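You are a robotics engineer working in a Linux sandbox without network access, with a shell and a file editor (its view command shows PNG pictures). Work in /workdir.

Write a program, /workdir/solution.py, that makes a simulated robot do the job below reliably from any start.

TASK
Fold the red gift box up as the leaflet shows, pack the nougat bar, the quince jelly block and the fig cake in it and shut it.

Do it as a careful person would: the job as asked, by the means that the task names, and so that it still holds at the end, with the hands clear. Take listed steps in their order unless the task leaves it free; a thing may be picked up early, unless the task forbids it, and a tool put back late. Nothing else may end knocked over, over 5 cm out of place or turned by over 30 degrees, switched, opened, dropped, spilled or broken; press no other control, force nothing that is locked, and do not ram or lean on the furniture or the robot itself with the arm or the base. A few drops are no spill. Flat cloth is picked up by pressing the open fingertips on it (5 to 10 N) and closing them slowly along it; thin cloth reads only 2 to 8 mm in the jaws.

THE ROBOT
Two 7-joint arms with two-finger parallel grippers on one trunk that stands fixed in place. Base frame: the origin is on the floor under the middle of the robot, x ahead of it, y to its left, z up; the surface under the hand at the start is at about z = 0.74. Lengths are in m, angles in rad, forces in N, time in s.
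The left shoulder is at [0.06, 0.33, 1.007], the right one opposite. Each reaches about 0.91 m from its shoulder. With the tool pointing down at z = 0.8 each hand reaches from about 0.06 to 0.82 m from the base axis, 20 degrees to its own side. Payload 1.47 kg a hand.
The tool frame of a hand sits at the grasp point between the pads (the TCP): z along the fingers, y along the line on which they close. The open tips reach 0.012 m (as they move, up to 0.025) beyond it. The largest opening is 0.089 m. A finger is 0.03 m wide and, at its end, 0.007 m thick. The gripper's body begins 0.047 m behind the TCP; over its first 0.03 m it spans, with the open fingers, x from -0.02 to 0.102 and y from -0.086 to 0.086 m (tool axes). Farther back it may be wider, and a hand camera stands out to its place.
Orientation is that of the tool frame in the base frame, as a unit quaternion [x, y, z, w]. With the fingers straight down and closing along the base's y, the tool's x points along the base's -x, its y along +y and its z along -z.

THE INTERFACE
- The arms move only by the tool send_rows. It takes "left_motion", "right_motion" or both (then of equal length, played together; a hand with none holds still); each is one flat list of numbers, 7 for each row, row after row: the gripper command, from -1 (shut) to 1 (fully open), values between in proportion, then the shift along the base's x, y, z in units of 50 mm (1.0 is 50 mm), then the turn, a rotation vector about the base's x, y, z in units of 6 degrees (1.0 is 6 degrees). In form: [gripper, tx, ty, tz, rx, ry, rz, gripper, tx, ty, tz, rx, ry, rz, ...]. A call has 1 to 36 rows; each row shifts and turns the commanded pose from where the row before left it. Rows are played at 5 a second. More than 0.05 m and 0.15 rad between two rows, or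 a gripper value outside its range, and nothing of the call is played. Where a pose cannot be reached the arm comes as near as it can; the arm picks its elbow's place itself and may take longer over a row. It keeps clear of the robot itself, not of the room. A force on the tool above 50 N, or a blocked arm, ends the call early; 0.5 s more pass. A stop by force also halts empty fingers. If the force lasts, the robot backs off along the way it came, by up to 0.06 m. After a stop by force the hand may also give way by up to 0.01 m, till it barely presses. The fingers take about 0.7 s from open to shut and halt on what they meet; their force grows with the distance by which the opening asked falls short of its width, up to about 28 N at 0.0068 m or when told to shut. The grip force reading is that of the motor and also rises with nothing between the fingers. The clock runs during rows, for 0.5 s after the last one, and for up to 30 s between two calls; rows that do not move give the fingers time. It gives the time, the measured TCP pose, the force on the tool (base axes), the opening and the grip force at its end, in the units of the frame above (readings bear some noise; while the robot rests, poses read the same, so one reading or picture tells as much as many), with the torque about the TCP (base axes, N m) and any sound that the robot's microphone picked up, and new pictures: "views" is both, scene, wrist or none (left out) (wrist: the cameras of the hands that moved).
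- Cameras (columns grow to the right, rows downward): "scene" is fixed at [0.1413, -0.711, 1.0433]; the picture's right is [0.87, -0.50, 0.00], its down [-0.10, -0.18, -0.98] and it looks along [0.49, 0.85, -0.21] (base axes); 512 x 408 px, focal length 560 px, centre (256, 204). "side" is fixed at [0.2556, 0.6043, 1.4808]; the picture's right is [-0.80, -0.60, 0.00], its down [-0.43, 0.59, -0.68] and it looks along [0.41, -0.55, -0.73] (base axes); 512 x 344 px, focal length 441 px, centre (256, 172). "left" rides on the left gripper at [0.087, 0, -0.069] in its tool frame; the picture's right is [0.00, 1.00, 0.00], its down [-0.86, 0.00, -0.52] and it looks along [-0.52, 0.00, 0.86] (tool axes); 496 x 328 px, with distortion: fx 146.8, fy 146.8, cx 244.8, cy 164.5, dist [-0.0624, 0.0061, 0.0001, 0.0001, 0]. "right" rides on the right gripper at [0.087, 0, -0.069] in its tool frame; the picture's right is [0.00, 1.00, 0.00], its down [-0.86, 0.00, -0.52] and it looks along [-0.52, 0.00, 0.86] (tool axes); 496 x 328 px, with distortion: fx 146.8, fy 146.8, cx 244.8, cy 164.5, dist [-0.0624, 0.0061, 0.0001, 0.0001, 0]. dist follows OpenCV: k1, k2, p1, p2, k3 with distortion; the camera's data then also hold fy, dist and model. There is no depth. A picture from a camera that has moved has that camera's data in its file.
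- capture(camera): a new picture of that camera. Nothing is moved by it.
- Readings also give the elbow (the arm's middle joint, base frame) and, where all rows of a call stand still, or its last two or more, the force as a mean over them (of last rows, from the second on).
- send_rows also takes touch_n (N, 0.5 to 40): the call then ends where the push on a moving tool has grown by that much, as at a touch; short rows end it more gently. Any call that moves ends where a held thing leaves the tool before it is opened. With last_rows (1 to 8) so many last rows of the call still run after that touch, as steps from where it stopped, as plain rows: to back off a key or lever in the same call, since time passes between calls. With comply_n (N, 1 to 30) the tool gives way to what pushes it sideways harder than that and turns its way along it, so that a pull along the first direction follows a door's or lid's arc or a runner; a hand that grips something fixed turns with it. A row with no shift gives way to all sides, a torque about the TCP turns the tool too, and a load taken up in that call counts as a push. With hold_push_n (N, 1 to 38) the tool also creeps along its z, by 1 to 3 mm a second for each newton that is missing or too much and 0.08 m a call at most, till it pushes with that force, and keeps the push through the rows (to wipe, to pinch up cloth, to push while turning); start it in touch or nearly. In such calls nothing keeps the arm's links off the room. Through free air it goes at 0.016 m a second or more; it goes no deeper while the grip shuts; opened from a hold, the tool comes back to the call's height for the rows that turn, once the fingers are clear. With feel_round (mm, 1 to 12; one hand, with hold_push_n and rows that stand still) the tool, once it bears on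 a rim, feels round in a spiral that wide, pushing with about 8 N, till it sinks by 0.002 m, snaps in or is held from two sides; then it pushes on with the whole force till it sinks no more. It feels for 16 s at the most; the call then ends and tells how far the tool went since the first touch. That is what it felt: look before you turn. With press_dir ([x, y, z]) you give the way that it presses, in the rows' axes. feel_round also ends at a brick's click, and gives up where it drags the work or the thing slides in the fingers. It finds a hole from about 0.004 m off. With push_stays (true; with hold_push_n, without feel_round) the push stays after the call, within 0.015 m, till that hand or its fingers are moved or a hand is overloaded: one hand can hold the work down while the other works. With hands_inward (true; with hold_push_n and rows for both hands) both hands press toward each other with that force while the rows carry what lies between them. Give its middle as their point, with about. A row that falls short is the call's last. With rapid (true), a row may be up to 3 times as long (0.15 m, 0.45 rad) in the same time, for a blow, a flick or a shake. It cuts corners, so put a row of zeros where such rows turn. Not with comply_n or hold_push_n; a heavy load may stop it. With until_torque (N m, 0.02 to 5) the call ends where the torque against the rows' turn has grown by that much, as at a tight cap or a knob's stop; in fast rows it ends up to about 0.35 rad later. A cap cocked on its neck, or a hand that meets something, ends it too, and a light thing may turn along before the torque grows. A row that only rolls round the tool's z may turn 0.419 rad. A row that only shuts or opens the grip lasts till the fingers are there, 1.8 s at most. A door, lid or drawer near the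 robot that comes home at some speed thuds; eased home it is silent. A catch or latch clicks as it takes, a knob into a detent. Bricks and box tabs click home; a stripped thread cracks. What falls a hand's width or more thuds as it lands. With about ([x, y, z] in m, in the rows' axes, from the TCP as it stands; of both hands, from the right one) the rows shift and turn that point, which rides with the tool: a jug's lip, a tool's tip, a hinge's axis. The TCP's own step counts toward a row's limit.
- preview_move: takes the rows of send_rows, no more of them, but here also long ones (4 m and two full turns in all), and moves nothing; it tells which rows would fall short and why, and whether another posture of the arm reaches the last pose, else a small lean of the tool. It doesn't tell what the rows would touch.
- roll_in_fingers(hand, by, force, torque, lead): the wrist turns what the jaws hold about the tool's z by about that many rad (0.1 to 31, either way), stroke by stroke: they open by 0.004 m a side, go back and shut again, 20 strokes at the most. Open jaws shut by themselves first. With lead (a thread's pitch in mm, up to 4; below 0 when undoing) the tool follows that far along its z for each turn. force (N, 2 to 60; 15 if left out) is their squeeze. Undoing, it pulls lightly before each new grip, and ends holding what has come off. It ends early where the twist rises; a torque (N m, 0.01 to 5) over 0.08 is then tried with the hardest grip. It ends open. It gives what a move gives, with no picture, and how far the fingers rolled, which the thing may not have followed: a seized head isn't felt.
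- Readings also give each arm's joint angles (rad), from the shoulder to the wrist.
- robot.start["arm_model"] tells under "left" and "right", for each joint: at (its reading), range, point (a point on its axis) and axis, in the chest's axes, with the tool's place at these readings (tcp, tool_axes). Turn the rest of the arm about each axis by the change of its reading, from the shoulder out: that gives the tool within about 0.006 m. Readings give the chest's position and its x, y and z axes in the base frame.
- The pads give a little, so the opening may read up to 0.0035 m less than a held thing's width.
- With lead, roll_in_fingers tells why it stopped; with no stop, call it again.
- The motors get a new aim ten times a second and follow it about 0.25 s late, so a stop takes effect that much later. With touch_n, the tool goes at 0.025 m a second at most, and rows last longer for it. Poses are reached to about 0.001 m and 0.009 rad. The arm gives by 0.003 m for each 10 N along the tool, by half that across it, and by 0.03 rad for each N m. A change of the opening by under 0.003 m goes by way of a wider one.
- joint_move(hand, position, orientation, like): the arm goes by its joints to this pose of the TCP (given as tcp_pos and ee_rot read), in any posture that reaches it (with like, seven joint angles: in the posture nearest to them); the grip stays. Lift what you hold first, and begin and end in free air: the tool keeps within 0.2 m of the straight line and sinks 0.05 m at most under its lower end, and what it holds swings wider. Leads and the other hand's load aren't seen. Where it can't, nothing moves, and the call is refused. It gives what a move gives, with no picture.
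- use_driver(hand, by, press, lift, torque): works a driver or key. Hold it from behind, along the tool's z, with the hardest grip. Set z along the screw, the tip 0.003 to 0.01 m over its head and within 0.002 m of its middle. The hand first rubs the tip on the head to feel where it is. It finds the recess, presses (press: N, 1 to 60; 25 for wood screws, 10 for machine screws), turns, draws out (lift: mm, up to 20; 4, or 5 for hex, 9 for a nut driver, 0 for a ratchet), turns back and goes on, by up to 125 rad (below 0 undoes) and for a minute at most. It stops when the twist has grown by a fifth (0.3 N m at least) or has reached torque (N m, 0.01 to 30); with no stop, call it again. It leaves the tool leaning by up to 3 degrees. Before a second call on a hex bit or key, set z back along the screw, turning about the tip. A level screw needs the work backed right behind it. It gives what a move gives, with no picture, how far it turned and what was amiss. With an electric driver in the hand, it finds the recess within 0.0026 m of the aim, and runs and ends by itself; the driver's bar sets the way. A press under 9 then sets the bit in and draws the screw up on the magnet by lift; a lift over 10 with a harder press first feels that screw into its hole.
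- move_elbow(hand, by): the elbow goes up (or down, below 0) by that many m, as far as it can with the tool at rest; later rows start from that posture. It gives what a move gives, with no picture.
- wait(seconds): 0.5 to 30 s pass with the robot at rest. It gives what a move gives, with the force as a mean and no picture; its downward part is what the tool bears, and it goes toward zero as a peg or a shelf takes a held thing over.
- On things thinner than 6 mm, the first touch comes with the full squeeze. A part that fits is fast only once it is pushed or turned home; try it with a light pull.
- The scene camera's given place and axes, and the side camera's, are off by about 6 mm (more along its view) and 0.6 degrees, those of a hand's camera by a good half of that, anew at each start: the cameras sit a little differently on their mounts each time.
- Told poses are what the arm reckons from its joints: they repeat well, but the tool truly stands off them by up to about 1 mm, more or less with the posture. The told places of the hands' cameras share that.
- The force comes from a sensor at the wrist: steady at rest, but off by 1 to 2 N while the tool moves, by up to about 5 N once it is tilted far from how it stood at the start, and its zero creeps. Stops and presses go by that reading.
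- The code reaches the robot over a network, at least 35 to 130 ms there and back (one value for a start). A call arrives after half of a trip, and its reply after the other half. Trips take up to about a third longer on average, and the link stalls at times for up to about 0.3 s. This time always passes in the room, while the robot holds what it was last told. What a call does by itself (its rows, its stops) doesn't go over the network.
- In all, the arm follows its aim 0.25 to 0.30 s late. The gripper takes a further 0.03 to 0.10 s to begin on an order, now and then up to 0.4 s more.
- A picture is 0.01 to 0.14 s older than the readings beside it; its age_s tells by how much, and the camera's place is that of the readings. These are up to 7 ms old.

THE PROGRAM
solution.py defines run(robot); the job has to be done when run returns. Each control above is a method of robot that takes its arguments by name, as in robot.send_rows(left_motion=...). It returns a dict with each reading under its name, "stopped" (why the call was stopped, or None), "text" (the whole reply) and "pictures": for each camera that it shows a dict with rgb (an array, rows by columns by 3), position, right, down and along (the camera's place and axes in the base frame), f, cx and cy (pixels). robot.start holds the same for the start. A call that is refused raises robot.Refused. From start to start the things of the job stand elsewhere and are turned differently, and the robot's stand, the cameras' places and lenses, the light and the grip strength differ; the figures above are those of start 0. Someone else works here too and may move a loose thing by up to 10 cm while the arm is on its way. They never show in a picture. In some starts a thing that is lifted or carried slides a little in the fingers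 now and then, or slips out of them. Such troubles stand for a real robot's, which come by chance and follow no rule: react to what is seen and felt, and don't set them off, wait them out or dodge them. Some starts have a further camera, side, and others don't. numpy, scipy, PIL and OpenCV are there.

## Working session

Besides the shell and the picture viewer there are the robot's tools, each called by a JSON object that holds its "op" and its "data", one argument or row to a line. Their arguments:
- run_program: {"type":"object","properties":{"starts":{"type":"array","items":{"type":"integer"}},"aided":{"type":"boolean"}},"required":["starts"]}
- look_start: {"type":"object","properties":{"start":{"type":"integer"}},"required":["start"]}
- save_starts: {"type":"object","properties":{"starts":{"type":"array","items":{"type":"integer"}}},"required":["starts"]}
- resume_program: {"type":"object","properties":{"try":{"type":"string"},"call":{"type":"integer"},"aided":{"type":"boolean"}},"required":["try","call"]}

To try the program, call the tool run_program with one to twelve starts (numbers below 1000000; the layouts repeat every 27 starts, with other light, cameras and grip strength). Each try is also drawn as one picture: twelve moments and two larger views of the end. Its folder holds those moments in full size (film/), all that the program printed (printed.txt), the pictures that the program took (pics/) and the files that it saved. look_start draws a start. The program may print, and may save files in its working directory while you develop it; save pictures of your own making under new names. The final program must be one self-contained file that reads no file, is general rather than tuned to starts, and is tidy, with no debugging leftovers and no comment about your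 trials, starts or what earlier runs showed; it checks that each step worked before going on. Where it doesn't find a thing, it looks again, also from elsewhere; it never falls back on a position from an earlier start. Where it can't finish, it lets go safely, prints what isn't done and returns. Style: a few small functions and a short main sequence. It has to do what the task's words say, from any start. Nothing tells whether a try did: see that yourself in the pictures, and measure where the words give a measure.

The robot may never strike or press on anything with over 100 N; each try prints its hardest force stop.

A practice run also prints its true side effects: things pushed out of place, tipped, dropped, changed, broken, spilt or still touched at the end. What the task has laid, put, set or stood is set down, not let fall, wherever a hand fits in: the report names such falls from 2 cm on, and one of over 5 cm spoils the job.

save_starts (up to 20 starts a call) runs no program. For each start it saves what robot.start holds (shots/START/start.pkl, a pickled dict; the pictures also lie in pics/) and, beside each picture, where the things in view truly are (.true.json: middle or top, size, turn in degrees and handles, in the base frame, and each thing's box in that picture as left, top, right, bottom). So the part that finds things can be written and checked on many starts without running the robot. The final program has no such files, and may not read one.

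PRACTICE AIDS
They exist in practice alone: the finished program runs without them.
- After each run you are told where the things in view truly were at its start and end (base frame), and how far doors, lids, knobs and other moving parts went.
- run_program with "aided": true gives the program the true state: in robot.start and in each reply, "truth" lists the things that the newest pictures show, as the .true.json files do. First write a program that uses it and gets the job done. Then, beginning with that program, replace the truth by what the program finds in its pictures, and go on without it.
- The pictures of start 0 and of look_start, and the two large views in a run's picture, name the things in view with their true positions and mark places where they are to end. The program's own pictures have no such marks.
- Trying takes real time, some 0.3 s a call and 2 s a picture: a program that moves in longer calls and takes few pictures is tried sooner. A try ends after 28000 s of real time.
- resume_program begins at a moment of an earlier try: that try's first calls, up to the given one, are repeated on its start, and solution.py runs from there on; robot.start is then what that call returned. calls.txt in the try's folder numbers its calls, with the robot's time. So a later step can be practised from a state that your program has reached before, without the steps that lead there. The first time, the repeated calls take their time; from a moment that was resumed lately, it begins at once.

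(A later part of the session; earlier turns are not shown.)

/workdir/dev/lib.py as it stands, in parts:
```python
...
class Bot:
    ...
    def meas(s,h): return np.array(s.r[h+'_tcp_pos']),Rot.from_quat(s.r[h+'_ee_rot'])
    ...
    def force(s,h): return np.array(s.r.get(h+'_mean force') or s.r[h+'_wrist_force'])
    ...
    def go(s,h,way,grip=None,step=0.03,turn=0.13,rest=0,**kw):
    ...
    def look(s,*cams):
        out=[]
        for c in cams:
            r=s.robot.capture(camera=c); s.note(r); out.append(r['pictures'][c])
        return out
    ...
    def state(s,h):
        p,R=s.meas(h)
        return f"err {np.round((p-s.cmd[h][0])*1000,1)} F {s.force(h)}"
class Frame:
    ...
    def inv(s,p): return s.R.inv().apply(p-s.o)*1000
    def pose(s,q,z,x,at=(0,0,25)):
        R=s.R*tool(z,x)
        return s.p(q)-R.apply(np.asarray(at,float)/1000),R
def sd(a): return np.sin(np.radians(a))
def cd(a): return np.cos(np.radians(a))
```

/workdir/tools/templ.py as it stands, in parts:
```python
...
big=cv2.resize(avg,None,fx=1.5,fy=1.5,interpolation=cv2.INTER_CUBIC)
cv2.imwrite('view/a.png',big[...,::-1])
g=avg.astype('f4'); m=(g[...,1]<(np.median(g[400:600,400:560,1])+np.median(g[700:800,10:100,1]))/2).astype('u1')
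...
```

{"op": "run_program", "data": {
  "starts": [2]
}}

```text
start 2: the program ran to its end; ended at 131 s after 97 calls; force stops 1, the hardest at 50 N; side effects: none; picture: runs/006_start2/film.png
truly, at the start (base frame, m): red gift box middle [0.569, -0.012, 0.741], turned -90.0 degrees; nougat bar middle [0.437, -0.216, 0.748], turned 90.0 degrees; red gift box inside top [0.573, -0.012, 0.743], turned -90.0 degrees; quince jelly block middle [0.728, -0.229, 0.748], turned 119.0 degrees; fig cake middle [0.751, 0.193, 0.748], turned -3.0 degrees; long peg middle [0.619, -0.5, 0.798], turned 90.0 degrees; short peg middle [0.571, -0.5, 0.778], turned 90.0 degrees; long peg middle [0.619, -0.536, 0.798], turned 90.0 degrees; short peg middle [0.571, -0.536, 0.778], turned 90.0 degrees; red gift box right inner wall middle [0.568, -0.196, 0.741], turned to -0.0 degrees (shut 90.0, open 0.0); long peg middle [0.619, -0.572, 0.798], turned 90.0 degrees; red gift box left front ear middle [0.493, 0.088, 0.741], turned to -0.0 degrees (shut 90.0, open 0.0); short peg middle [0.571, -0.572, 0.778], turned 90.0 degrees; red gift box right wall top middle [0.568, -0.162, 0.741], turned to -0.0 degrees (shut 90.0, open 0.0); red gift box left inner wall middle [0.569, 0.172, 0.741], turned to -0.0 degrees (shut 90.0, open 0.0); red gift box left wall top middle [0.569, 0.138, 0.741], turned to -0.0 degrees (shut 90.0, open 0.0)
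truly, at the end (base frame, m): red gift box middle [0.569, -0.012, 0.741], turned -90.0 degrees; nougat bar middle [0.437, -0.216, 0.748], turned 90.0 degrees; red gift box inside top [0.573, -0.012, 0.743], turned -90.0 degrees; quince jelly block middle [0.728, -0.229, 0.748], turned 119.0 degrees; fig cake middle [0.751, 0.193, 0.748], turned -3.0 degrees; red gift box front wall middle [0.491, -0.012, 0.741], turned to 0.0 degrees (shut 90.0, open 0.0); red gift box left front ear middle [0.493, 0.088, 0.741], turned to -0.0 degrees (shut 90.0, open 0.0); red gift box right front ear middle [0.492, -0.112, 0.741], turned to -0.0 degrees (shut 90.0, open 0.0); red gift box right inner wall middle [0.568, -0.196, 0.741], turned to -0.0 degrees (shut 90.0, open 0.0); red gift box right wall top middle [0.568, -0.162, 0.741], turned to -0.0 degrees (shut 90.0, open 0.0); red gift box left outer wall middle [0.569, 0.103, 0.741], turned to -0.0 degrees (shut 90.0, open 0.0); red gift box right outer wall middle [0.569, -0.127, 0.741], turned to -0.0 degrees (shut 90.0, open 0.0); red gift box back wall middle [0.647, -0.012, 0.741], turned to -0.0 degrees (shut 90.0, open 0.0); red gift box left wall top middle [0.569, 0.138, 0.741], turned to -0.0 degrees (shut 90.0, open 0.0); red gift box left back ear middle [0.645, 0.088, 0.741], turned to 0.0 degrees (shut 90.0, open 0.0); red gift box right back ear middle [0.645, -0.112, 0.741], turned to 0.0 degrees (shut 90.0, open 0.0)
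truly, parts that move: red gift box right inner wall turns from 90 (shut) to 0 (open) degrees: -0 at the start, -0 to -0 on the way, -0 at the end; red gift box left front ear turns from 90 (shut) to 0 (open) degrees: -0 at the start, -0 to -0 on the way, -0 at the end; red gift box right wall top turns from 90 (shut) to 0 (open) degrees: -0 at the start, -0 to -0 on the way, -0 at the end; red gift box left inner wall turns from 90 (shut) to 0 (open) degrees: -0 at the start, -0 to -0 on the way, -0 at the end; red gift box left wall top turns from 90 (shut) to 0 (open) degrees: -0 at the start, -0 to -0 on the way, -0 at the end; red gift box right front ear turns from 90 (shut) to 0 (open) degrees: -0 at the start, -0 to -0 on the way, -0 at the end; red gift box left outer wall turns from 90 (shut) to 0 (open) degrees: -0 at the start, -0 to -0 on the way, -0 at the end; red gift box right outer wall turns from 90 (shut) to 0 (open) degrees: -0 at the start, -0 to -0 on the way, -0 at the end
ged by as much as was asked; the commanded pose now lies on the row's line, as far along as th
y-30 n [0.499, -0.002, 0.867] h 28.7 F [-0.01 -0.09  2.13] [0.02, 0.12, -0.01] 0.0
  STOP left stopped in row 10 (left hand): the force on the tool changed by as much as was asked; the commanded pose now lies on the row's line, as far along as t
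x-10 n [0.002, 0.171, 0.985] h 24.6 F [ 0.2  -0.23  1.85] [0.04, 0.1, -0.02] 0.0
  STOP left stopped in row 10 (left hand): the force on the tool changed by as much as was asked; the commanded pose now lies on the row's line, as far along as t
x-20 n [0.002, 0.348, 0.937] h 24.2 F [ 0.23 -0.13  2.08] [0.02, 0.07, 0.0] 0.0
  STOP left stopped in row 10 (left hand): the force on the tool changed by as much as was asked; the commanded pose now lies on the row's line, as far along as t
x-30 n [0.001, 0.497, 0.868] h 23.2 F [ 0.19 -0.46  2.1 ] [0.03, 0.07, -0.04] 0.0
  STOP left stopped in row 9 (left hand): the force on the tool changed by as much as was asked; the commanded pose now lies on the row's line, as far along as th
x-45 n [-0.002, 0.704, 0.71] h 20.7 F [ 0.24 -0.03  2.35] [0.07, 0.07, -0.08] 0.0
  STOP left stopped in row 8 (left hand): the force on the tool changed by as much as was asked; the commanded pose now lies on the row's line, as far along as th
x-55 n [-0.0, 0.818, 0.575] h 20.0 F [0.45 0.27 2.02] [0.08, 0.05, -0.08] 0.0
  STOP left stopped in row 10 (left hand): the force on the tool changed by as much as was asked; the commanded pose now lies on the row's line, as far along as t
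x20 n [-0.002, -0.339, 0.941] h 24.3 F [-0.38 -0.02  2.19] [-0.02, 0.01, 0.0] 0.0
  OFF right [-38.8 -85.8  56.4] ['t: 121.7'] ['right hand out of reach, approached as far as the arm can: row 9 (row 9: joint 7 at its end (1 is at the shoulder); short by 0.014 m and 0.122 rad)', "right joints allow a turn about the tool's z of: [0.0, -6.109]"]
  OFF left [ -1.1  57.4 -36.6] ['t: 123.0'] ['left hand out of reach, approached as far as the arm can: row 3 (row 3: joint 6 at its end (1 is at the shoulder); short by 0.016 m and 0.0 rad)', "left joints allow a turn about the tool's z of: [3.665, -2.618]"]
  OFF left [ -0.8  58.2 -36.6] ['t: 126.4'] ["left joints allow a turn about the tool's z of: [2.094, -4.189]"]
  OFF left [ -0.8  58.2 -36.8] ['t: 128.3'] ["left joints allow a turn about the tool's z of: [2.094, -4.189]"]
  OFF left [ -0.8  58.2 -36.8] ['t: 130.4'] ["left joints allow a turn about the tool's z of: [2.094, -4.189]"]
```

```bash
cd /workdir; cat > tools/last.sh <<'E'
d=$(ls -d runs/*/ | sort | tail -1); echo $d; grep -v 'changed by as much' $d/printed.txt | cut -c1-${1:-260}
E
sh tools/last.sh; ls runs/006*/pics/*.png
```

```text
runs/006_start2/
y0 n [-0.002, -0.002, 1.0] h 24.5 F [-0.66 -0.17  2.52] [0.04, 0.01, 0.0] 0.0
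y10 n [-0.171, 0.002, 0.985] h 26.7 F [-0.57 -0.21  2.21] [0.05, 0.0, -0.01] 0.0
y20 n [-0.341, -0.002, 0.94] h 28.0 F [-0.87 -0.1   2.15] [0.02, -0.03, 0.01] 0.0
y30 n [-0.502, 0.001, 0.865] h 28.5 F [-0.79  0.    2.31] [0.02, 0.0, 0.01] 0.0
y45 n [-0.707, 0.003, 0.707] h 27.7 F [-0.91  0.03  2.72] [0.02, 0.0, 0.01] 0.0
y-10 n [0.177, -0.004, 0.984] h 26.5 F [-0.12  0.    2.41] [0.02, 0.11, 0.01] 0.0
  STOP left stopped in row 9 (left hand): the force on the tool passed its limit at 50 N (the readings are from after the stop); the commanded pose is now the mea
y-20 n [0.337, 0.002, 0.941] h 28.2 F [ 0.03 -0.18  2.02] [0.03, 0.06, 0.0] 0.0
y-30 n [0.499, -0.002, 0.867] h 28.7 F [-0.01 -0.09  2.13] [0.02, 0.12, -0.01] 0.0
x-10 n [0.002, 0.171, 0.985] h 24.6 F [ 0.2  -0.23  1.85] [0.04, 0.1, -0.02] 0.0
x-20 n [0.002, 0.348, 0.937] h 24.2 F [ 0.23 -0.13  2.08] [0.02, 0.07, 0.0] 0.0
x-30 n [0.001, 0.497, 0.868] h 23.2 F [ 0.19 -0.46  2.1 ] [0.03, 0.07, -0.04] 0.0
x-45 n [-0.002, 0.704, 0.71] h 20.7 F [ 0.24 -0.03  2.35] [0.07, 0.07, -0.08] 0.0
x-55 n [-0.0, 0.818, 0.575] h 20.0 F [0.45 0.27 2.02] [0.08, 0.05, -0.08] 0.0
x20 n [-0.002, -0.339, 0.941] h 24.3 F [-0.38 -0.02  2.19] [-0.02, 0.01, 0.0] 0.0
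  OFF right [-38.8 -85.8  56.4] ['t: 121.7'] ['right hand out of reach, approached as far as the arm can: row 9 (row 9: joint 7 at its end (1 is at the shoulder); short by 0.014 m and 0.122 rad)', "right joints allow a turn about the tool's z of: [0.0, -6.109]
  OFF left [ -1.1  57.4 -36.6] ['t: 123.0'] ['left hand out of reach, approached as far as the arm can: row 3 (row 3: joint 6 at its end (1 is at the shoulder); short by 0.016 m and 0.0 rad)', "left joints allow a turn about the tool's z of: [3.665, -2.618]"]
  OFF left [ -0.8  58.2 -36.6] ['t: 126.4'] ["left joints allow a turn about the tool's z of: [2.094, -4.189]"]
  OFF left [ -0.8  58.2 -36.8] ['t: 128.3'] ["left joints allow a turn about the tool's z of: [2.094, -4.189]"]
  OFF left [ -0.8  58.2 -36.8] ['t: 130.4'] ["left joints allow a turn about the tool's z of: [2.094, -4.189]"]
runs/006_start2/pics/000_left.png
runs/006_start2/pics/000_right.png
runs/006_start2/pics/000_scene.png
runs/006_start2/pics/000_side.png
runs/006_start2/pics/107_right.png
runs/006_start2/pics/107_scene.png
runs/006_start2/pics/108_left.png
runs/006_start2/pics/108_scene.png
runs/006_start2/pics/109_right.png
runs/006_start2/pics/110_left.png
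runs/006_start2/pics/110_scene.png
runs/006_start2/pics/111_right.png
runs/006_start2/pics/113_right.png
runs/006_start2/pics/114_scene.png
runs/006_start2/pics/116_right.png
runs/006_start2/pics/117_scene.png
```

```bash
cd /workdir; cat > tools/pics.py <<'E'
import sys,glob,cv2,numpy as np
# usage: pics.py run scale cols name...
run=sorted(glob.glob('runs/*/'))[-1] if sys.argv[1]=='last' else glob.glob(f'runs/{sys.argv[1]}*/')[0]
sc=float(sys.argv[2]); cols=int(sys.argv[3]); fs=[]
for n in sys.argv[4:]:
    fs+=sorted(glob.glob(run+n+'*.png') if '/' in n else glob.glob(run+'pics/'+n+'*.png'))
ims=[]
for f in fs:
    im=cv2.imread(f); im=cv2.resize(im,None,fx=sc,fy=sc,interpolation=cv2.INTER_CUBIC if sc>1 else cv2.INTER_AREA)
    cv2.putText(im,f.split('/')[-1][:-4],(3,14),0,0.5,(0,255,0),1); ims.append(im)
W=max(i.shape[1] for i in ims);H=max(i.shape[0] for i in ims)
M=np.zeros((H*((len(ims)+cols-1)//cols),W*cols,3),'u1')
for k,i in enumerate(ims): M[k//cols*H:k//cols*H+i.shape[0],k%cols*W:k%cols*W+i.shape[1]]=i
cv2.imwrite('view/a.png',M); print(M.shape,len(ims))
E
python3 tools/pics.py last 1 3 107_r 109 111 113 116 117
```

```text
(816, 1536, 3) 6
```

View /workdir/view/a.png

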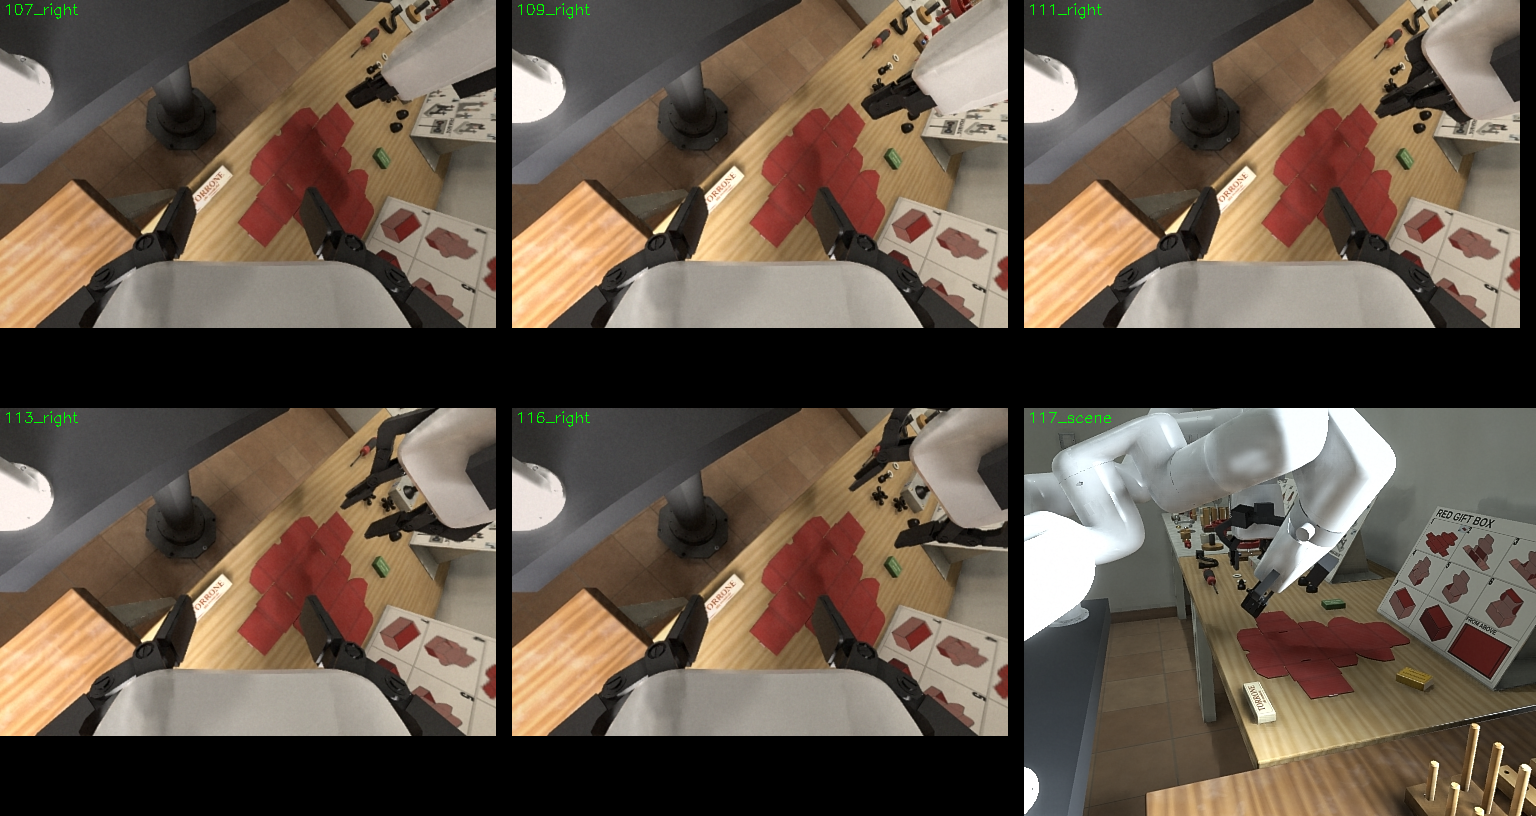

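```bash
cd /workdir; cat > solution.py <<'E'
import sys; sys.path.insert(0,'/workdir/dev')
from lib import *
def run(robot):
    b=Bot(robot); t=b.T['red gift box']; B=Frame(*t['centre'][:2],t['yaw'])
    zl=(sd(35),0,-cd(35)); xl=(0,-1,0)
    b.go('left',B.pose((-30,20,80),zl,xl),grip=-1)
    b.go('left',B.pose((-30,20,12),zl,xl))
    b.go('left',B.pose((-30,20,0),zl,xl),touch_n=3,step=0.0015)
    b.go('left',[],rest=6,hold_push_n=25,push_stays=True,press_dir=[0,0,-1]); print(b.state('left'))
    z=(0,0,-1); x=(0,-1,0); at=(-15,0,25)
    P=lambda y,h: B.pose((45,y,h),z,x,at)
    b.go('right',P(-116,80),grip=-1)
    b.go('right',P(-116,4))
    b.go('right',P(-116,-4),touch_n=2,step=0.001)
    loc=lambda: np.round(B.inv(b.meas('right')[0]+b.meas('right')[1].apply(np.array(at)/1000)),1).tolist()
    print(loc()); z0=loc()[2]
    b.go('right',P(-114,z0+0.7),rest=3); print(b.state('right'),loc())
    def fw():
        b.look('right'); return b.T['front wall']['now'],b.T['red gift box']['centre']
    y=-110
    for i in range(20):
        y+=0.5; b.go('right',P(y,z0+0.7),rest=3); print(y,b.state('right'),loc())
        if b.force('right')[0]<-6: break
    h=z0+0.7
    for i in range(24):
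        h+=1.5; y+=0.3+1.5*np.tan(np.arcsin(h/62))
        b.go('right',P(y,h),rest=3); print(round(y,1),round(h,1),b.state('right'),loc(),b.force('left'),fw())
        if i>4 and b.T['front wall']['now']<2: return
    for y in [-70,-60,-50]:
        b.go('right',P(y,40),rest=3,step=0.004); print(y,b.state('right'),loc(),fw())
    b.go('right',P(-120,40),rest=2,step=0.01); print(fw())
    robot.wait(seconds=10); print(fw())
    for y in [-40,-30,-20]:
        b.go('right',P(y,40),rest=3,step=0.005); print(y,b.state('right'),loc(),fw())
        b.go('right',P(-110,40),rest=2,step=0.01); print(fw())
    robot.wait(seconds=20); print(fw())
E
```

```text
(no output)
```

{"op": "run_program", "data": {
  "starts": [2],
  "aided": true
}}

```text
start 2: the program ran to its end; ended at 58 s after 50 calls; force stops 0; side effects: gift box is still touched; picture: runs/007_start2/film.png
truly, at the start (base frame, m): red gift box middle [0.569, -0.012, 0.741], turned -90.0 degrees; nougat bar middle [0.437, -0.216, 0.748], turned 90.0 degrees; red gift box inside top [0.573, -0.012, 0.743], turned -90.0 degrees; quince jelly block middle [0.728, -0.229, 0.748], turned 119.0 degrees; fig cake middle [0.751, 0.193, 0.748], turned -3.0 degrees; long peg middle [0.619, -0.5, 0.798], turned 90.0 degrees; short peg middle [0.571, -0.5, 0.778], turned 90.0 degrees; long peg middle [0.619, -0.536, 0.798], turned 90.0 degrees; short peg middle [0.571, -0.536, 0.778], turned 90.0 degrees; red gift box right inner wall middle [0.568, -0.196, 0.741], turned to -0.0 degrees (shut 90.0, open 0.0); long peg middle [0.619, -0.572, 0.798], turned 90.0 degrees; red gift box left front ear middle [0.493, 0.088, 0.741], turned to -0.0 degrees (shut 90.0, open 0.0); short peg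 middle [0.571, -0.572, 0.778], turned 90.0 degrees; red gift box right wall top middle [0.568, -0.162, 0.741], turned to -0.0 degrees (shut 90.0, open 0.0); red gift box left inner wall middle [0.569, 0.172, 0.741], turned to -0.0 degrees (shut 90.0, open 0.0); red gift box left wall top middle [0.569, 0.138, 0.741], turned to -0.0 degrees (shut 90.0, open 0.0)
truly, at the end (base frame, m): red gift box middle [0.576, -0.014, 0.741], turned -89.0 degrees; nougat bar middle [0.437, -0.216, 0.748], turned 90.0 degrees; red gift box inside top [0.58, -0.014, 0.743], turned -89.0 degrees; quince jelly block middle [0.728, -0.229, 0.748], turned 119.0 degrees; fig cake middle [0.751, 0.193, 0.748], turned -3.0 degrees; red gift box front wall middle [0.498, -0.016, 0.741], turned to 0.0 degrees (shut 90.0, open 0.0); red gift box left outer wall middle [0.574, 0.101, 0.742], turned to 0.0 degrees (shut 90.0, open 0.0); red gift box back wall middle [0.654, -0.012, 0.741], turned to 0.0 degrees (shut 90.0, open 0.0); red gift box left back ear middle [0.65, 0.088, 0.742], turned to 0.0 degrees (shut 90.0, open 0.0); red gift box right front ear middle [0.502, -0.116, 0.742], turned to 0.0 degrees (shut 90.0, open 0.0); red gift box left wall top middle [0.573, 0.136, 0.742], turned to -0.0 degrees (shut 90.0, open 0.0); red gift box left front ear middle [0.498, 0.085, 0.741], turned to 0.0 degrees (shut 90.0, open 0.0); red gift box left inner wall middle [0.572, 0.17, 0.742], turned to -0.0 degrees (shut 90.0, open 0.0); red gift box lid middle [0.731, -0.011, 0.742], turned to -0.0 degrees (shut 90.0, open 0.0); red gift box left lid wing middle [0.728, 0.084, 0.742], turned to 0.0 degrees (shut 90.0, open 0.0); red gift box right outer wall middle [0.579, -0.129, 0.742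], turned to 0.1 degrees (shut 90.0, open 0.0)
truly, parts that move: red gift box right inner wall turns from 90 (shut) to 0 (open) degrees: -0 at the start, -0 to -0 on the way, -0 at the end; red gift box left front ear turns from 90 (shut) to 0 (open) degrees: -0 at the start, -0 to -0 on the way, 0 at the end; red gift box right wall top turns from 90 (shut) to 0 (open) degrees: -0 at the start, -0 to -0 on the way, -0 at the end; red gift box left inner wall turns from 90 (shut) to 0 (open) degrees: -0 at the start, -0 to -0 on the way, -0 at the end; red gift box left wall top turns from 90 (shut) to 0 (open) degrees: -0 at the start, -0 to -0 on the way, -0 at the end; red gift box back wall turns from 90 (shut) to 0 (open) degrees: -0 at the start, -0 to -0 on the way, 0 at the end; red gift box left outer wall turns from 90 (shut) to 0 (open) degrees: -0 at the start, -0 to -0 on the way, 0 at the end; red gift box left back ear turns from 90 (shut) to 0 (open) degrees: 0 at the start, 0 to 0 on the way, 0 at the end
 [-1.5   0.    0.15] [44.9, -107.1, -0.2]
-106.0 err [-1.   0.  -0.4] F [-3.98 -1.25  0.66] [45.1, -107.0, -0.5]
-105.5 err [-1.4 -0.1 -0.4] F [-3.74 -1.29  0.49] [45.2, -106.9, -0.5]
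-105.0 err [-1.7 -0.2 -0.4] F [-4.45 -1.31  1.11] [45.3, -106.7, -0.5]
-104.5 err [-2.1 -0.2 -0.4] F [-4.36 -1.38  1.05] [45.3, -106.6, -0.5]
-104.0 err [-1.8 -0.6 -0.3] F [-5.31 -1.3   1.38] [45.7, -105.8, -0.4]
-103.5 err [-2.2 -0.7 -0.3] F [-5.05 -1.44  1.32] [45.8, -105.7, -0.4]
-103.0 err [-2.1 -1.1 -0.4] F [-6.98 -2.68  2.43] [46.3, -105.2, -0.5]
-102.7 1.4 err [-2.1 -1.2 -1.9] F [-6.23 -2.55  0.27] [46.4, -104.9, -0.6] [-3.13  2.44 24.04] (0.0, [0.573, -0.014, 0.741])
-102.3 2.9 err [-2.4 -1.2 -1.7] F [-5.9  -2.45 -0.48] [46.4, -104.8, 1.1] [-2.81  2.32 23.96] (1.5, [0.573, -0.014, 0.741])
-101.9 4.4 err [-2.2 -1.4 -1.6] F [-5.96 -2.43 -0.41] [46.6, -104.2, 2.7] [-2.51  2.14 23.7 ] (3.0, [0.574, -0.014, 0.741])
-101.4 5.9 err [-2.4 -1.6 -1.4] F [-6.1  -2.29 -0.7 ] [46.8, -103.9, 4.4] [-2.16  1.94 23.47] (4.5, [0.574, -0.014, 0.741])
-101.0 7.4 err [-2.3 -1.6 -2.3] F [-6.17 -2.09 -0.71] [46.8, -103.4, 5.0] [-1.85  1.76 23.28] (5.0, [0.574, -0.014, 0.741])
-100.4 8.9 err [-2.4 -1.8 -2.6] F [-6.68 -3.29 -1.16] [47.0, -103.0, 6.2] [-1.5   1.71 23.18] (6.3, [0.574, -0.014, 0.741])
-99.9 10.4 err [-2.4 -1.6 -2.4] F [-6.76 -3.46 -1.05] [46.8, -102.5, 7.9] [-0.88  1.69 23.81] (7.7, [0.575, -0.014, 0.741])
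  OFF right [-2.8 -1.5 -2.7] ['t: 48.5'] ["right joints allow a turn about the tool's z of: [0.0, -6.283]"]
-99.3 11.9 err [-2.8 -1.5 -2.7] F [-7.03 -3.4  -1.26] [46.7, -102.3, 9.1] [-0.36  1.66 24.18] (8.8, [0.575, -0.014, 0.741])
-98.7 13.4 err [-2.8 -1.1 -1.9] F [-6.52 -2.63 -1.38] [46.3, -101.6, 11.4] [-0.41  1.64 24.27] (10.2, [0.575, -0.014, 0.741])
-98.0 14.9 err [-2.9 -1.2 -2.3] F [-6.91 -2.29 -1.38] [46.4, -101.1, 12.5] [-0.38  1.48 24.17] (11.2, [0.575, -0.014, 0.741])
-97.3 16.4 err [-2.8 -0.9 -2.3] F [-6.43 -2.16 -1.23] [46.1, -100.3, 14.0] [-0.06  1.38 23.95] (11.7, [0.576, -0.014, 0.741])
  OFF right [-3.2 -0.9 -2.9] ['t: 54.8'] ["right joints allow a turn about the tool's z of: [0.0, -6.283]"]
-96.5 17.9 err [-3.2 -0.9 -2.9] F [-7.02 -2.15 -1.4 ] [46.1, -99.9, 14.9] [ 0.21  1.21 23.78] (12.4, [0.576, -0.014, 0.741])
-95.7 19.4 err [-3.1 -0.9 -2. ] F [-6.75 -1.89 -1.51] [46.0, -99.0, 17.3] [ 0.53  1.01 23.57] (14.1, [0.576, -0.014, 0.741])
-94.9 20.9 err [ 0.2  0.  -0.2] F [-0.23 -0.11  0.04] [45.0, -94.6, 20.8] [ 0.67  0.94 23.67] (0.0, [0.576, -0.014, 0.741])
```

```bash
cd /workdir; sh tools/last.sh
```

```text
runs/007_start2/
err [0. 0. 0.] F [-6.14  4.68 19.81]
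[45.0, -116.8, -0.8]
err [-0.3  0.3 -0.1] F [-0.02 -0.15  0.25] [44.7, -114.2, -0.1]
-109.5 err [ 0.4 -0.2 -0.4] F [-0.11  0.02  0.02] [45.2, -109.0, -0.4]
-109.0 err [ 0.4 -0.4 -0.1] F [0.04 0.06 0.06] [45.4, -108.5, -0.1]
-108.5 err [-0.1 -0.5 -0.2] F [0.12 0.06 0.01] [45.5, -108.5, -0.2]
-108.0 err [0.2 0.5 0.2] F [-0.05  0.16 -0.01] [44.5, -107.7, 0.2]
-107.5 err [-0.1  0.4 -0.4] F [-1.46  0.56  0.37] [44.6, -107.5, -0.4]
-107.0 err [-0.3  0.2 -0.2] F [-1.86  0.52  0.16] [44.8, -107.2, -0.2]
-106.5 err [-0.7  0.1 -0.2] F [-1.5   0.    0.15] [44.9, -107.1, -0.2]
-106.0 err [-1.   0.  -0.4] F [-3.98 -1.25  0.66] [45.1, -107.0, -0.5]
-105.5 err [-1.4 -0.1 -0.4] F [-3.74 -1.29  0.49] [45.2, -106.9, -0.5]
-105.0 err [-1.7 -0.2 -0.4] F [-4.45 -1.31  1.11] [45.3, -106.7, -0.5]
-104.5 err [-2.1 -0.2 -0.4] F [-4.36 -1.38  1.05] [45.3, -106.6, -0.5]
-104.0 err [-1.8 -0.6 -0.3] F [-5.31 -1.3   1.38] [45.7, -105.8, -0.4]
-103.5 err [-2.2 -0.7 -0.3] F [-5.05 -1.44  1.32] [45.8, -105.7, -0.4]
-103.0 err [-2.1 -1.1 -0.4] F [-6.98 -2.68  2.43] [46.3, -105.2, -0.5]
-102.7 1.4 err [-2.1 -1.2 -1.9] F [-6.23 -2.55  0.27] [46.4, -104.9, -0.6] [-3.13  2.44 24.04] (0.0, [0.573, -0.014, 0.741])
-102.3 2.9 err [-2.4 -1.2 -1.7] F [-5.9  -2.45 -0.48] [46.4, -104.8, 1.1] [-2.81  2.32 23.96] (1.5, [0.573, -0.014, 0.741])
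-101.9 4.4 err [-2.2 -1.4 -1.6] F [-5.96 -2.43 -0.41] [46.6, -104.2, 2.7] [-2.51  2.14 23.7 ] (3.0, [0.574, -0.014, 0.741])
-101.4 5.9 err [-2.4 -1.6 -1.4] F [-6.1  -2.29 -0.7 ] [46.8, -103.9, 4.4] [-2.16  1.94 23.47] (4.5, [0.574, -0.014, 0.741])
-101.0 7.4 err [-2.3 -1.6 -2.3] F [-6.17 -2.09 -0.71] [46.8, -103.4, 5.0] [-1.85  1.76 23.28] (5.0, [0.574, -0.014, 0.741])
-100.4 8.9 err [-2.4 -1.8 -2.6] F [-6.68 -3.29 -1.16] [47.0, -103.0, 6.2] [-1.5   1.71 23.18] (6.3, [0.574, -0.014, 0.741])
-99.9 10.4 err [-2.4 -1.6 -2.4] F [-6.76 -3.46 -1.05] [46.8, -102.5, 7.9] [-0.88  1.69 23.81] (7.7, [0.575, -0.014, 0.741])
  OFF right [-2.8 -1.5 -2.7] ['t: 48.5'] ["right joints allow a turn about the tool's z of: [0.0, -6.283]"]
-99.3 11.9 err [-2.8 -1.5 -2.7] F [-7.03 -3.4  -1.26] [46.7, -102.3, 9.1] [-0.36  1.66 24.18] (8.8, [0.575, -0.014, 0.741])
-98.7 13.4 err [-2.8 -1.1 -1.9] F [-6.52 -2.63 -1.38] [46.3, -101.6, 11.4] [-0.41  1.64 24.27] (10.2, [0.575, -0.014, 0.741])
-98.0 14.9 err [-2.9 -1.2 -2.3] F [-6.91 -2.29 -1.38] [46.4, -101.1, 12.5] [-0.38  1.48 24.17] (11.2, [0.575, -0.014, 0.741])
-97.3 16.4 err [-2.8 -0.9 -2.3] F [-6.43 -2.16 -1.23] [46.1, -100.3, 14.0] [-0.06  1.38 23.95] (11.7, [0.576, -0.014, 0.741])
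  OFF right [-3.2 -0.9 -2.9] ['t: 54.8'] ["right joints allow a turn about the tool's z of: [0.0, -6.283]"]
-96.5 17.9 err [-3.2 -0.9 -2.9] F [-7.02 -2.15 -1.4 ] [46.1, -99.9, 14.9] [ 0.21  1.21 23.78] (12.4, [0.576, -0.014, 0.741])
-95.7 19.4 err [-3.1 -0.9 -2. ] F [-6.75 -1.89 -1.51] [46.0, -99.0, 17.3] [ 0.53  1.01 23.57] (14.1, [0.576, -0.014, 0.741])
-94.9 20.9 err [ 0.2  0.  -0.2] F [-0.23 -0.11  0.04] [45.0, -94.6, 20.8] [ 0.67  0.94 23.67] (0.0, [0.576, -0.014, 0.741])
```

```bash
cd /workdir; cat >> dev/lib.py <<'E'
_log=open('log.txt','w')
def print(*a):
    import builtins; builtins.print(*a,file=_log,flush=True)
E
sed -i 's/printed.txt/log.txt/' tools/last.sh
cat > solution.py <<'E'
import sys; sys.path.insert(0,'/workdir/dev')
from lib import *
def run(robot):
    b=Bot(robot); t=b.T['red gift box']; B=Frame(*t['centre'][:2],t['yaw'])
    zl=(sd(35),0,-cd(35)); xl=(0,-1,0)
    b.go('left',B.pose((-30,20,80),zl,xl),grip=-1)
    b.go('left',B.pose((-30,20,12),zl,xl))
    b.go('left',B.pose((-30,20,0),zl,xl),touch_n=3,step=0.0015)
    b.go('left',[],rest=6,hold_push_n=25,push_stays=True,press_dir=[0,0,-1]); print(b.state('left'))
    z=(0,0,-1); x=(0,-1,0); at=(-15,0,25)
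    P=lambda y,h: B.pose((45,y,h),z,x,at)
    b.go('right',P(-116,80),grip=-1)
    b.go('right',P(-116,4))
    b.go('right',P(-116,-4),touch_n=2,step=0.001)
    loc=lambda: np.round(B.inv(b.meas('right')[0]+b.meas('right')[1].apply(np.array(at)/1000)),1).tolist()
    print(loc()); z0=loc()[2]
    b.go('right',P(-112,z0+0.5),rest=3); print(b.state('right'),loc())
    def fw():
        b.look('right'); return b.T['front wall']['now'],b.T['red gift box']['centre']
    b.go('right',P(-100,z0+0.5),touch_n=2,step=0.001); print(b.state('right'),loc())
    y0=loc()[1]; L=62; pre=7
    A=lambda a,r: P(y0+L-r*cd(a),z0+0.5+r*sd(a))
    b.go('right',A(0,L-pre),rest=3); print(b.state('right'),loc())
    for a0,a in [(0,10),(10,20),(20,30),(30,45)]:
        b.go('right',[A(k,L-pre) for k in np.linspace(a0,a,4)[1:]],rest=3); print(a,b.state('right'),loc(),fw())
    b.go('right',[A(45,L+8),A(30,L+15),P(-125,8)],rest=2); print(fw())
    if fw()[0]<5: return
    for y in [-90,-80,-70,-60]:
        b.go('right',P(y,8+(y+90)),rest=3,step=0.004); print(y,b.state('right'),loc(),fw())
    b.go('right',P(-120,40),rest=2,step=0.01); print(fw())
    robot.wait(seconds=10); print(fw())
    for y in [-48,-40,-30,-20]:
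        b.go('right',P(y,40),rest=3,step=0.005); print(y,b.state('right'),loc(),fw())
        b.go('right',P(-110,40),rest=2,step=0.01); print(fw())
    robot.wait(seconds=20); print(fw())
    robot.wait(seconds=30); print(fw())
E
```

```text
(no output)
```

{"op": "run_program", "data": {
  "starts": [2],
  "aided": true
}}

```text
start 2: the program ran to its end; ended at 30 s after 21 calls; force stops 0; side effects: gift box is still touched; picture: runs/008_start2/film.png
truly, at the start (base frame, m): red gift box middle [0.569, -0.012, 0.741], turned -90.0 degrees; nougat bar middle [0.437, -0.216, 0.748], turned 90.0 degrees; red gift box inside top [0.573, -0.012, 0.743], turned -90.0 degrees; quince jelly block middle [0.728, -0.229, 0.748], turned 119.0 degrees; fig cake middle [0.751, 0.193, 0.748], turned -3.0 degrees; long peg middle [0.619, -0.5, 0.798], turned 90.0 degrees; short peg middle [0.571, -0.5, 0.778], turned 90.0 degrees; long peg middle [0.619, -0.536, 0.798], turned 90.0 degrees; short peg middle [0.571, -0.536, 0.778], turned 90.0 degrees; red gift box right inner wall middle [0.568, -0.196, 0.741], turned to -0.0 degrees (shut 90.0, open 0.0); long peg middle [0.619, -0.572, 0.798], turned 90.0 degrees; red gift box left front ear middle [0.493, 0.088, 0.741], turned to -0.0 degrees (shut 90.0, open 0.0); short peg middle [0.571, -0.572, 0.778], turned 90.0 degrees; red gift box right wall top middle [0.568, -0.162, 0.741], turned to -0.0 degrees (shut 90.0, open 0.0); red gift box left inner wall middle [0.569, 0.172, 0.741], turned to -0.0 degrees (shut 90.0, open 0.0); red gift box left wall top middle [0.569, 0.138, 0.741], turned to -0.0 degrees (shut 90.0, open 0.0)
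truly, at the end (base frame, m): red gift box middle [0.575, -0.014, 0.741], turned -89.0 degrees; nougat bar middle [0.437, -0.216, 0.748], turned 90.0 degrees; red gift box inside top [0.579, -0.013, 0.743], turned -89.0 degrees; quince jelly block middle [0.728, -0.229, 0.748], turned 119.0 degrees; fig cake middle [0.751, 0.193, 0.748], turned -3.0 degrees; red gift box left outer wall middle [0.573, 0.101, 0.741], turned to 0.0 degrees (shut 90.0, open 0.0); red gift box back wall middle [0.653, -0.012, 0.742], turned to 0.1 degrees (shut 90.0, open 0.0); red gift box left back ear middle [0.65, 0.088, 0.742], turned to 0.1 degrees (shut 90.0, open 0.0); red gift box front wall middle [0.497, -0.015, 0.742], turned to 0.0 degrees (shut 90.0, open 0.0); red gift box right front ear middle [0.5, -0.115, 0.742], turned to 0.3 degrees (shut 90.0, open 0.0); red gift box left wall top middle [0.573, 0.136, 0.742], turned to 0.0 degrees (shut 90.0, open 0.0); red gift box left front ear middle [0.497, 0.085, 0.742], turned to 0.0 degrees (shut 90.0, open 0.0); red gift box left inner wall middle [0.572, 0.17, 0.742], turned to 0.0 degrees (shut 90.0, open 0.0); red gift box lid middle [0.729, -0.011, 0.742], turned to -0.1 degrees (shut 90.0, open 0.0); red gift box left lid wing middle [0.727, 0.084, 0.742], turned to -0.0 degrees (shut 90.0, open 0.0); red gift box right back ear middle [0.653, -0.113, 0.742], turned to 0.0 degrees (shut 90.0, open 0.0)
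truly, parts that move: red gift box right inner wall turns from 90 (shut) to 0 (open) degrees: -0 at the start, -0 to -0 on the way, -0 at the end; red gift box left front ear turns from 90 (shut) to 0 (open) degrees: -0 at the start, -0 to -0 on the way, 0 at the end; red gift box right wall top turns from 90 (shut) to 0 (open) degrees: -0 at the start, -0 to -0 on the way, -0 at the end; red gift box left inner wall turns from 90 (shut) to 0 (open) degrees: -0 at the start, -0 to -0 on the way, 0 at the end; red gift box left wall top turns from 90 (shut) to 0 (open) degrees: -0 at the start, -0 to -0 on the way, 0 at the end; red gift box left outer wall turns from 90 (shut) to 0 (open) degrees: -0 at the start, -0 to -0 on the way, 0 at the end; red gift box back wall turns from 90 (shut) to 0 (open) degrees: -0 at the start, -0 to 0.1 on the way, 0.1 at the end; red gift box left back ear turns from 90 (shut) to 0 (open) degrees: 0 at the start, 0 to 0.1 on the way, 0.1 at the end
```

```bash
cd /workdir; sh tools/last.sh
```

```text
runs/008_start2/
err [0. 0. 0.] F [-6.35  3.81 19.65]
[44.7, -116.8, -0.8]
err [ 0.1 -0.5  0.1] F [0.28 0.01 0.36] [45.5, -111.9, -0.2]
err [0. 0. 0.] F [ 0.  -0.1  0.2] [45.5, -108.3, 0.1]
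err [-2.3 -1.  -0.6] F [-7.73 -2.01  4.41] [46.1, -103.8, -1.0]
  OFF right [-2.4 -1.6 -2.8] ['t: 21.3'] ["right joints allow a turn about the tool's z of: [0.0, -6.283]"]
10 err [-2.4 -1.6 -2.8] F [-4.94 -1.94 -1.06] [46.7, -103.1, 6.4] (6.8, [0.574, -0.013, 0.741])
20 err [ 0.5  0.4 -0.4] F [0.21 0.1  0.29] [44.6, -97.5, 18.1] (0.0, [0.575, -0.013, 0.741])
30 err [ 0.2  0.2 -0.8] F [-0.06 -0.17  0.1 ] [44.8, -93.7, 26.4] (0.0, [0.575, -0.013, 0.741])
45 err [ 0.1  0.  -0.4] F [-0.09 -0.28  0.34] [45.0, -85.1, 38.2] (0.0, [0.575, -0.014, 0.741])
(0.0, [0.575, -0.014, 0.741])
```

```bash
cd /workdir
cat > solution.py <<'E'
import sys; sys.path.insert(0,'/workdir/dev')
from lib import *
def run(robot):
    b=Bot(robot); t=b.T['red gift box']; B=Frame(*t['centre'][:2],t['yaw'])
    zl=(sd(35),0,-cd(35)); xl=(0,-1,0)
    b.go('left',B.pose((-10,20,80),zl,xl),grip=-1)
    b.go('left',B.pose((-10,20,12),zl,xl))
    b.go('left',B.pose((-10,20,0),zl,xl),touch_n=3,step=0.0015)
    p,R=b.cmd['left']
    b.go('left',(p+[-0.003,0.002,0],R),step=0.001,rest=4,hold_push_n=25,push_stays=True,press_dir=[0,0,-1]); print(b.state('left'))
    z=(0,0,-1); x=(0,-1,0); at=(-15,0,25)
    P=lambda y,h: B.pose((35,y,h),z,x,at)
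    b.go('right',P(-116,80),grip=-1)
    b.go('right',P(-116,4))
    b.go('right',P(-116,-4),touch_n=2,step=0.001)
    loc=lambda: np.round(B.inv(b.meas('right')[0]+b.meas('right')[1].apply(np.array(at)/1000)),1).tolist()
    print(loc()); z0=loc()[2]
    b.go('right',P(-112,z0+0.9),rest=3); print(b.state('right'),loc())
    def fw():
        b.look('right'); return b.T['front wall']['now'],b.T['red gift box']['centre']
    b.go('right',P(-100,z0+0.9),touch_n=2,step=0.001); print(b.state('right'),loc())
    L=62
    b.go('right',[],rest=6,hold_push_n=11,press_dir=[1,0,0],push_stays=True); print(b.state('right'),loc(),b.force('left'))
    for a0,a in [(0,10),(10,20),(20,30),(30,45)]:
        p,R=b.cmd['right']; m=(a+a0)/2
        b.go('right',[(p+np.array([cd(a0)-cd(k),0,sd(k)-sd(a0)])*0.062,R) for k in np.linspace(a0,a,6)[1:]],hold_push_n=11,press_dir=[cd(m),0,-sd(m)],push_stays=True); print(a,b.state('right'),loc(),b.force('left'),fw())
        if b.T['front wall']['now']<3: return
    y0=loc()[1]-L*(1-cd(45))
    A=lambda a,r: P(y0+L-r*cd(a),z0+0.5+r*sd(a))
    b.go('right',[A(45,L+8),A(30,L+15),P(-125,8)],rest=2); print(fw())
    if fw()[0]<5: return
    for y in [-90,-80,-70,-60]:
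        b.go('right',P(y,8+(y+90)),rest=3,step=0.004); print(y,b.state('right'),loc(),fw())
    b.go('right',P(-120,40),rest=2,step=0.01); print(fw())
    robot.wait(seconds=10); print(fw())
    for y in [-48,-40,-30,-20]:
        b.go('right',P(y,40),rest=3,step=0.005); print(y,b.state('right'),loc(),fw())
        b.go('right',P(-110,40),rest=2,step=0.01); print(fw())
    robot.wait(seconds=20); print(fw())
    robot.wait(seconds=30); print(fw())
E
```

```text
(no output)
```

{"op": "run_program", "data": {
  "starts": [2],
  "aided": true
}}

```text
start 2: the program ran to its end; ended at 132 s after 53 calls; force stops 1, the hardest at 50 N; side effects: gift box is still touched; picture: runs/009_start2/film.png
truly, at the start (base frame, m): red gift box middle [0.569, -0.012, 0.741], turned -90.0 degrees; nougat bar middle [0.437, -0.216, 0.748], turned 90.0 degrees; red gift box inside top [0.573, -0.012, 0.743], turned -90.0 degrees; quince jelly block middle [0.728, -0.229, 0.748], turned 119.0 degrees; fig cake middle [0.751, 0.193, 0.748], turned -3.0 degrees; long peg middle [0.619, -0.5, 0.798], turned 90.0 degrees; short peg middle [0.571, -0.5, 0.778], turned 90.0 degrees; long peg middle [0.619, -0.536, 0.798], turned 90.0 degrees; short peg middle [0.571, -0.536, 0.778], turned 90.0 degrees; red gift box right inner wall middle [0.568, -0.196, 0.741], turned to -0.0 degrees (shut 90.0, open 0.0); long peg middle [0.619, -0.572, 0.798], turned 90.0 degrees; red gift box left front ear middle [0.493, 0.088, 0.741], turned to -0.0 degrees (shut 90.0, open 0.0); short peg middle [0.571, -0.572, 0.778], turned 90.0 degrees; red gift box right wall top middle [0.568, -0.162, 0.741], turned to -0.0 degrees (shut 90.0, open 0.0); red gift box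 left inner wall middle [0.569, 0.172, 0.741], turned to -0.0 degrees (shut 90.0, open 0.0); red gift box left wall top middle [0.569, 0.138, 0.741], turned to -0.0 degrees (shut 90.0, open 0.0)
truly, at the end (base frame, m): red gift box middle [0.597, -0.012, 0.741], turned -84.0 degrees; nougat bar middle [0.437, -0.216, 0.748], turned 90.0 degrees; red gift box inside top [0.601, -0.011, 0.743], turned -84.0 degrees; quince jelly block middle [0.728, -0.229, 0.748], turned 119.0 degrees; fig cake middle [0.751, 0.193, 0.748], turned -3.0 degrees; red gift box front wall middle [0.521, -0.02, 0.751], turned to 18.5 degrees (shut 90.0, open 0.0); red gift box back wall middle [0.675, -0.003, 0.741], turned to -0.0 degrees (shut 90.0, open 0.0); red gift box left outer wall middle [0.584, 0.102, 0.742], turned to 0.1 degrees (shut 90.0, open 0.0); red gift box left front ear middle [0.511, 0.079, 0.751], turned to 0.0 degrees (shut 90.0, open 0.0); red gift box left back ear middle [0.662, 0.096, 0.742], turned to 0.3 degrees (shut 90.0, open 0.0); red gift box left wall top middle [0.58, 0.137, 0.742], turned to -0.0 degrees (shut 90.0, open 0.0); red gift box right front ear middle [0.534, -0.12, 0.751], turned to 0.0 degrees (shut 90.0, open 0.0); red gift box right outer wall middle [0.61, -0.126, 0.742], turned to 0.0 degrees (shut 90.0, open 0.0); red gift box right back ear middle [0.684, -0.103, 0.742], turned to 0.4 degrees (shut 90.0, open 0.0); red gift box lid middle [0.75, 0.005, 0.742], turned to 0.1 degrees (shut 90.0, open 0.0); red gift box left inner wall middle [0.576, 0.171, 0.742], turned to -0.1 degrees (shut 90.0, open 0.0)
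truly, parts that move: red gift box right inner wall turns from 90 (shut) to 0 (open) degrees: -0 at the start, -0 to -0 on the way, -0 at the end; red gift box left front ear turns from 90 (shut) to 0 (open) degrees: -0 at the start, -0 to -0 on the way, 0 at the end; red gift box right wall top turns from 90 (shut) to 0 (open) degrees: -0 at the start, -0 to -0 on the way, -0 at the end; red gift box left inner wall turns from 90 (shut) to 0 (open) degrees: -0 at the start, -0.1 to -0 on the way, -0.1 at the end; red gift box left wall top turns from 90 (shut) to 0 (open) degrees: -0 at the start, -0.1 to -0 on the way, -0 at the end; red gift box back wall turns from 90 (shut) to 0 (open) degrees: -0 at the start, -0 to 0.7 on the way, -0 at the end; red gift box left outer wall turns from 90 (shut) to 0 (open) degrees: -0 at the start, -0 to 0.8 on the way, 0.1 at the end; red gift box left back ear turns from 90 (shut) to 0 (open) degrees: 0 at the start, 0 to 0.3 on the way, 0.3 at the end
```

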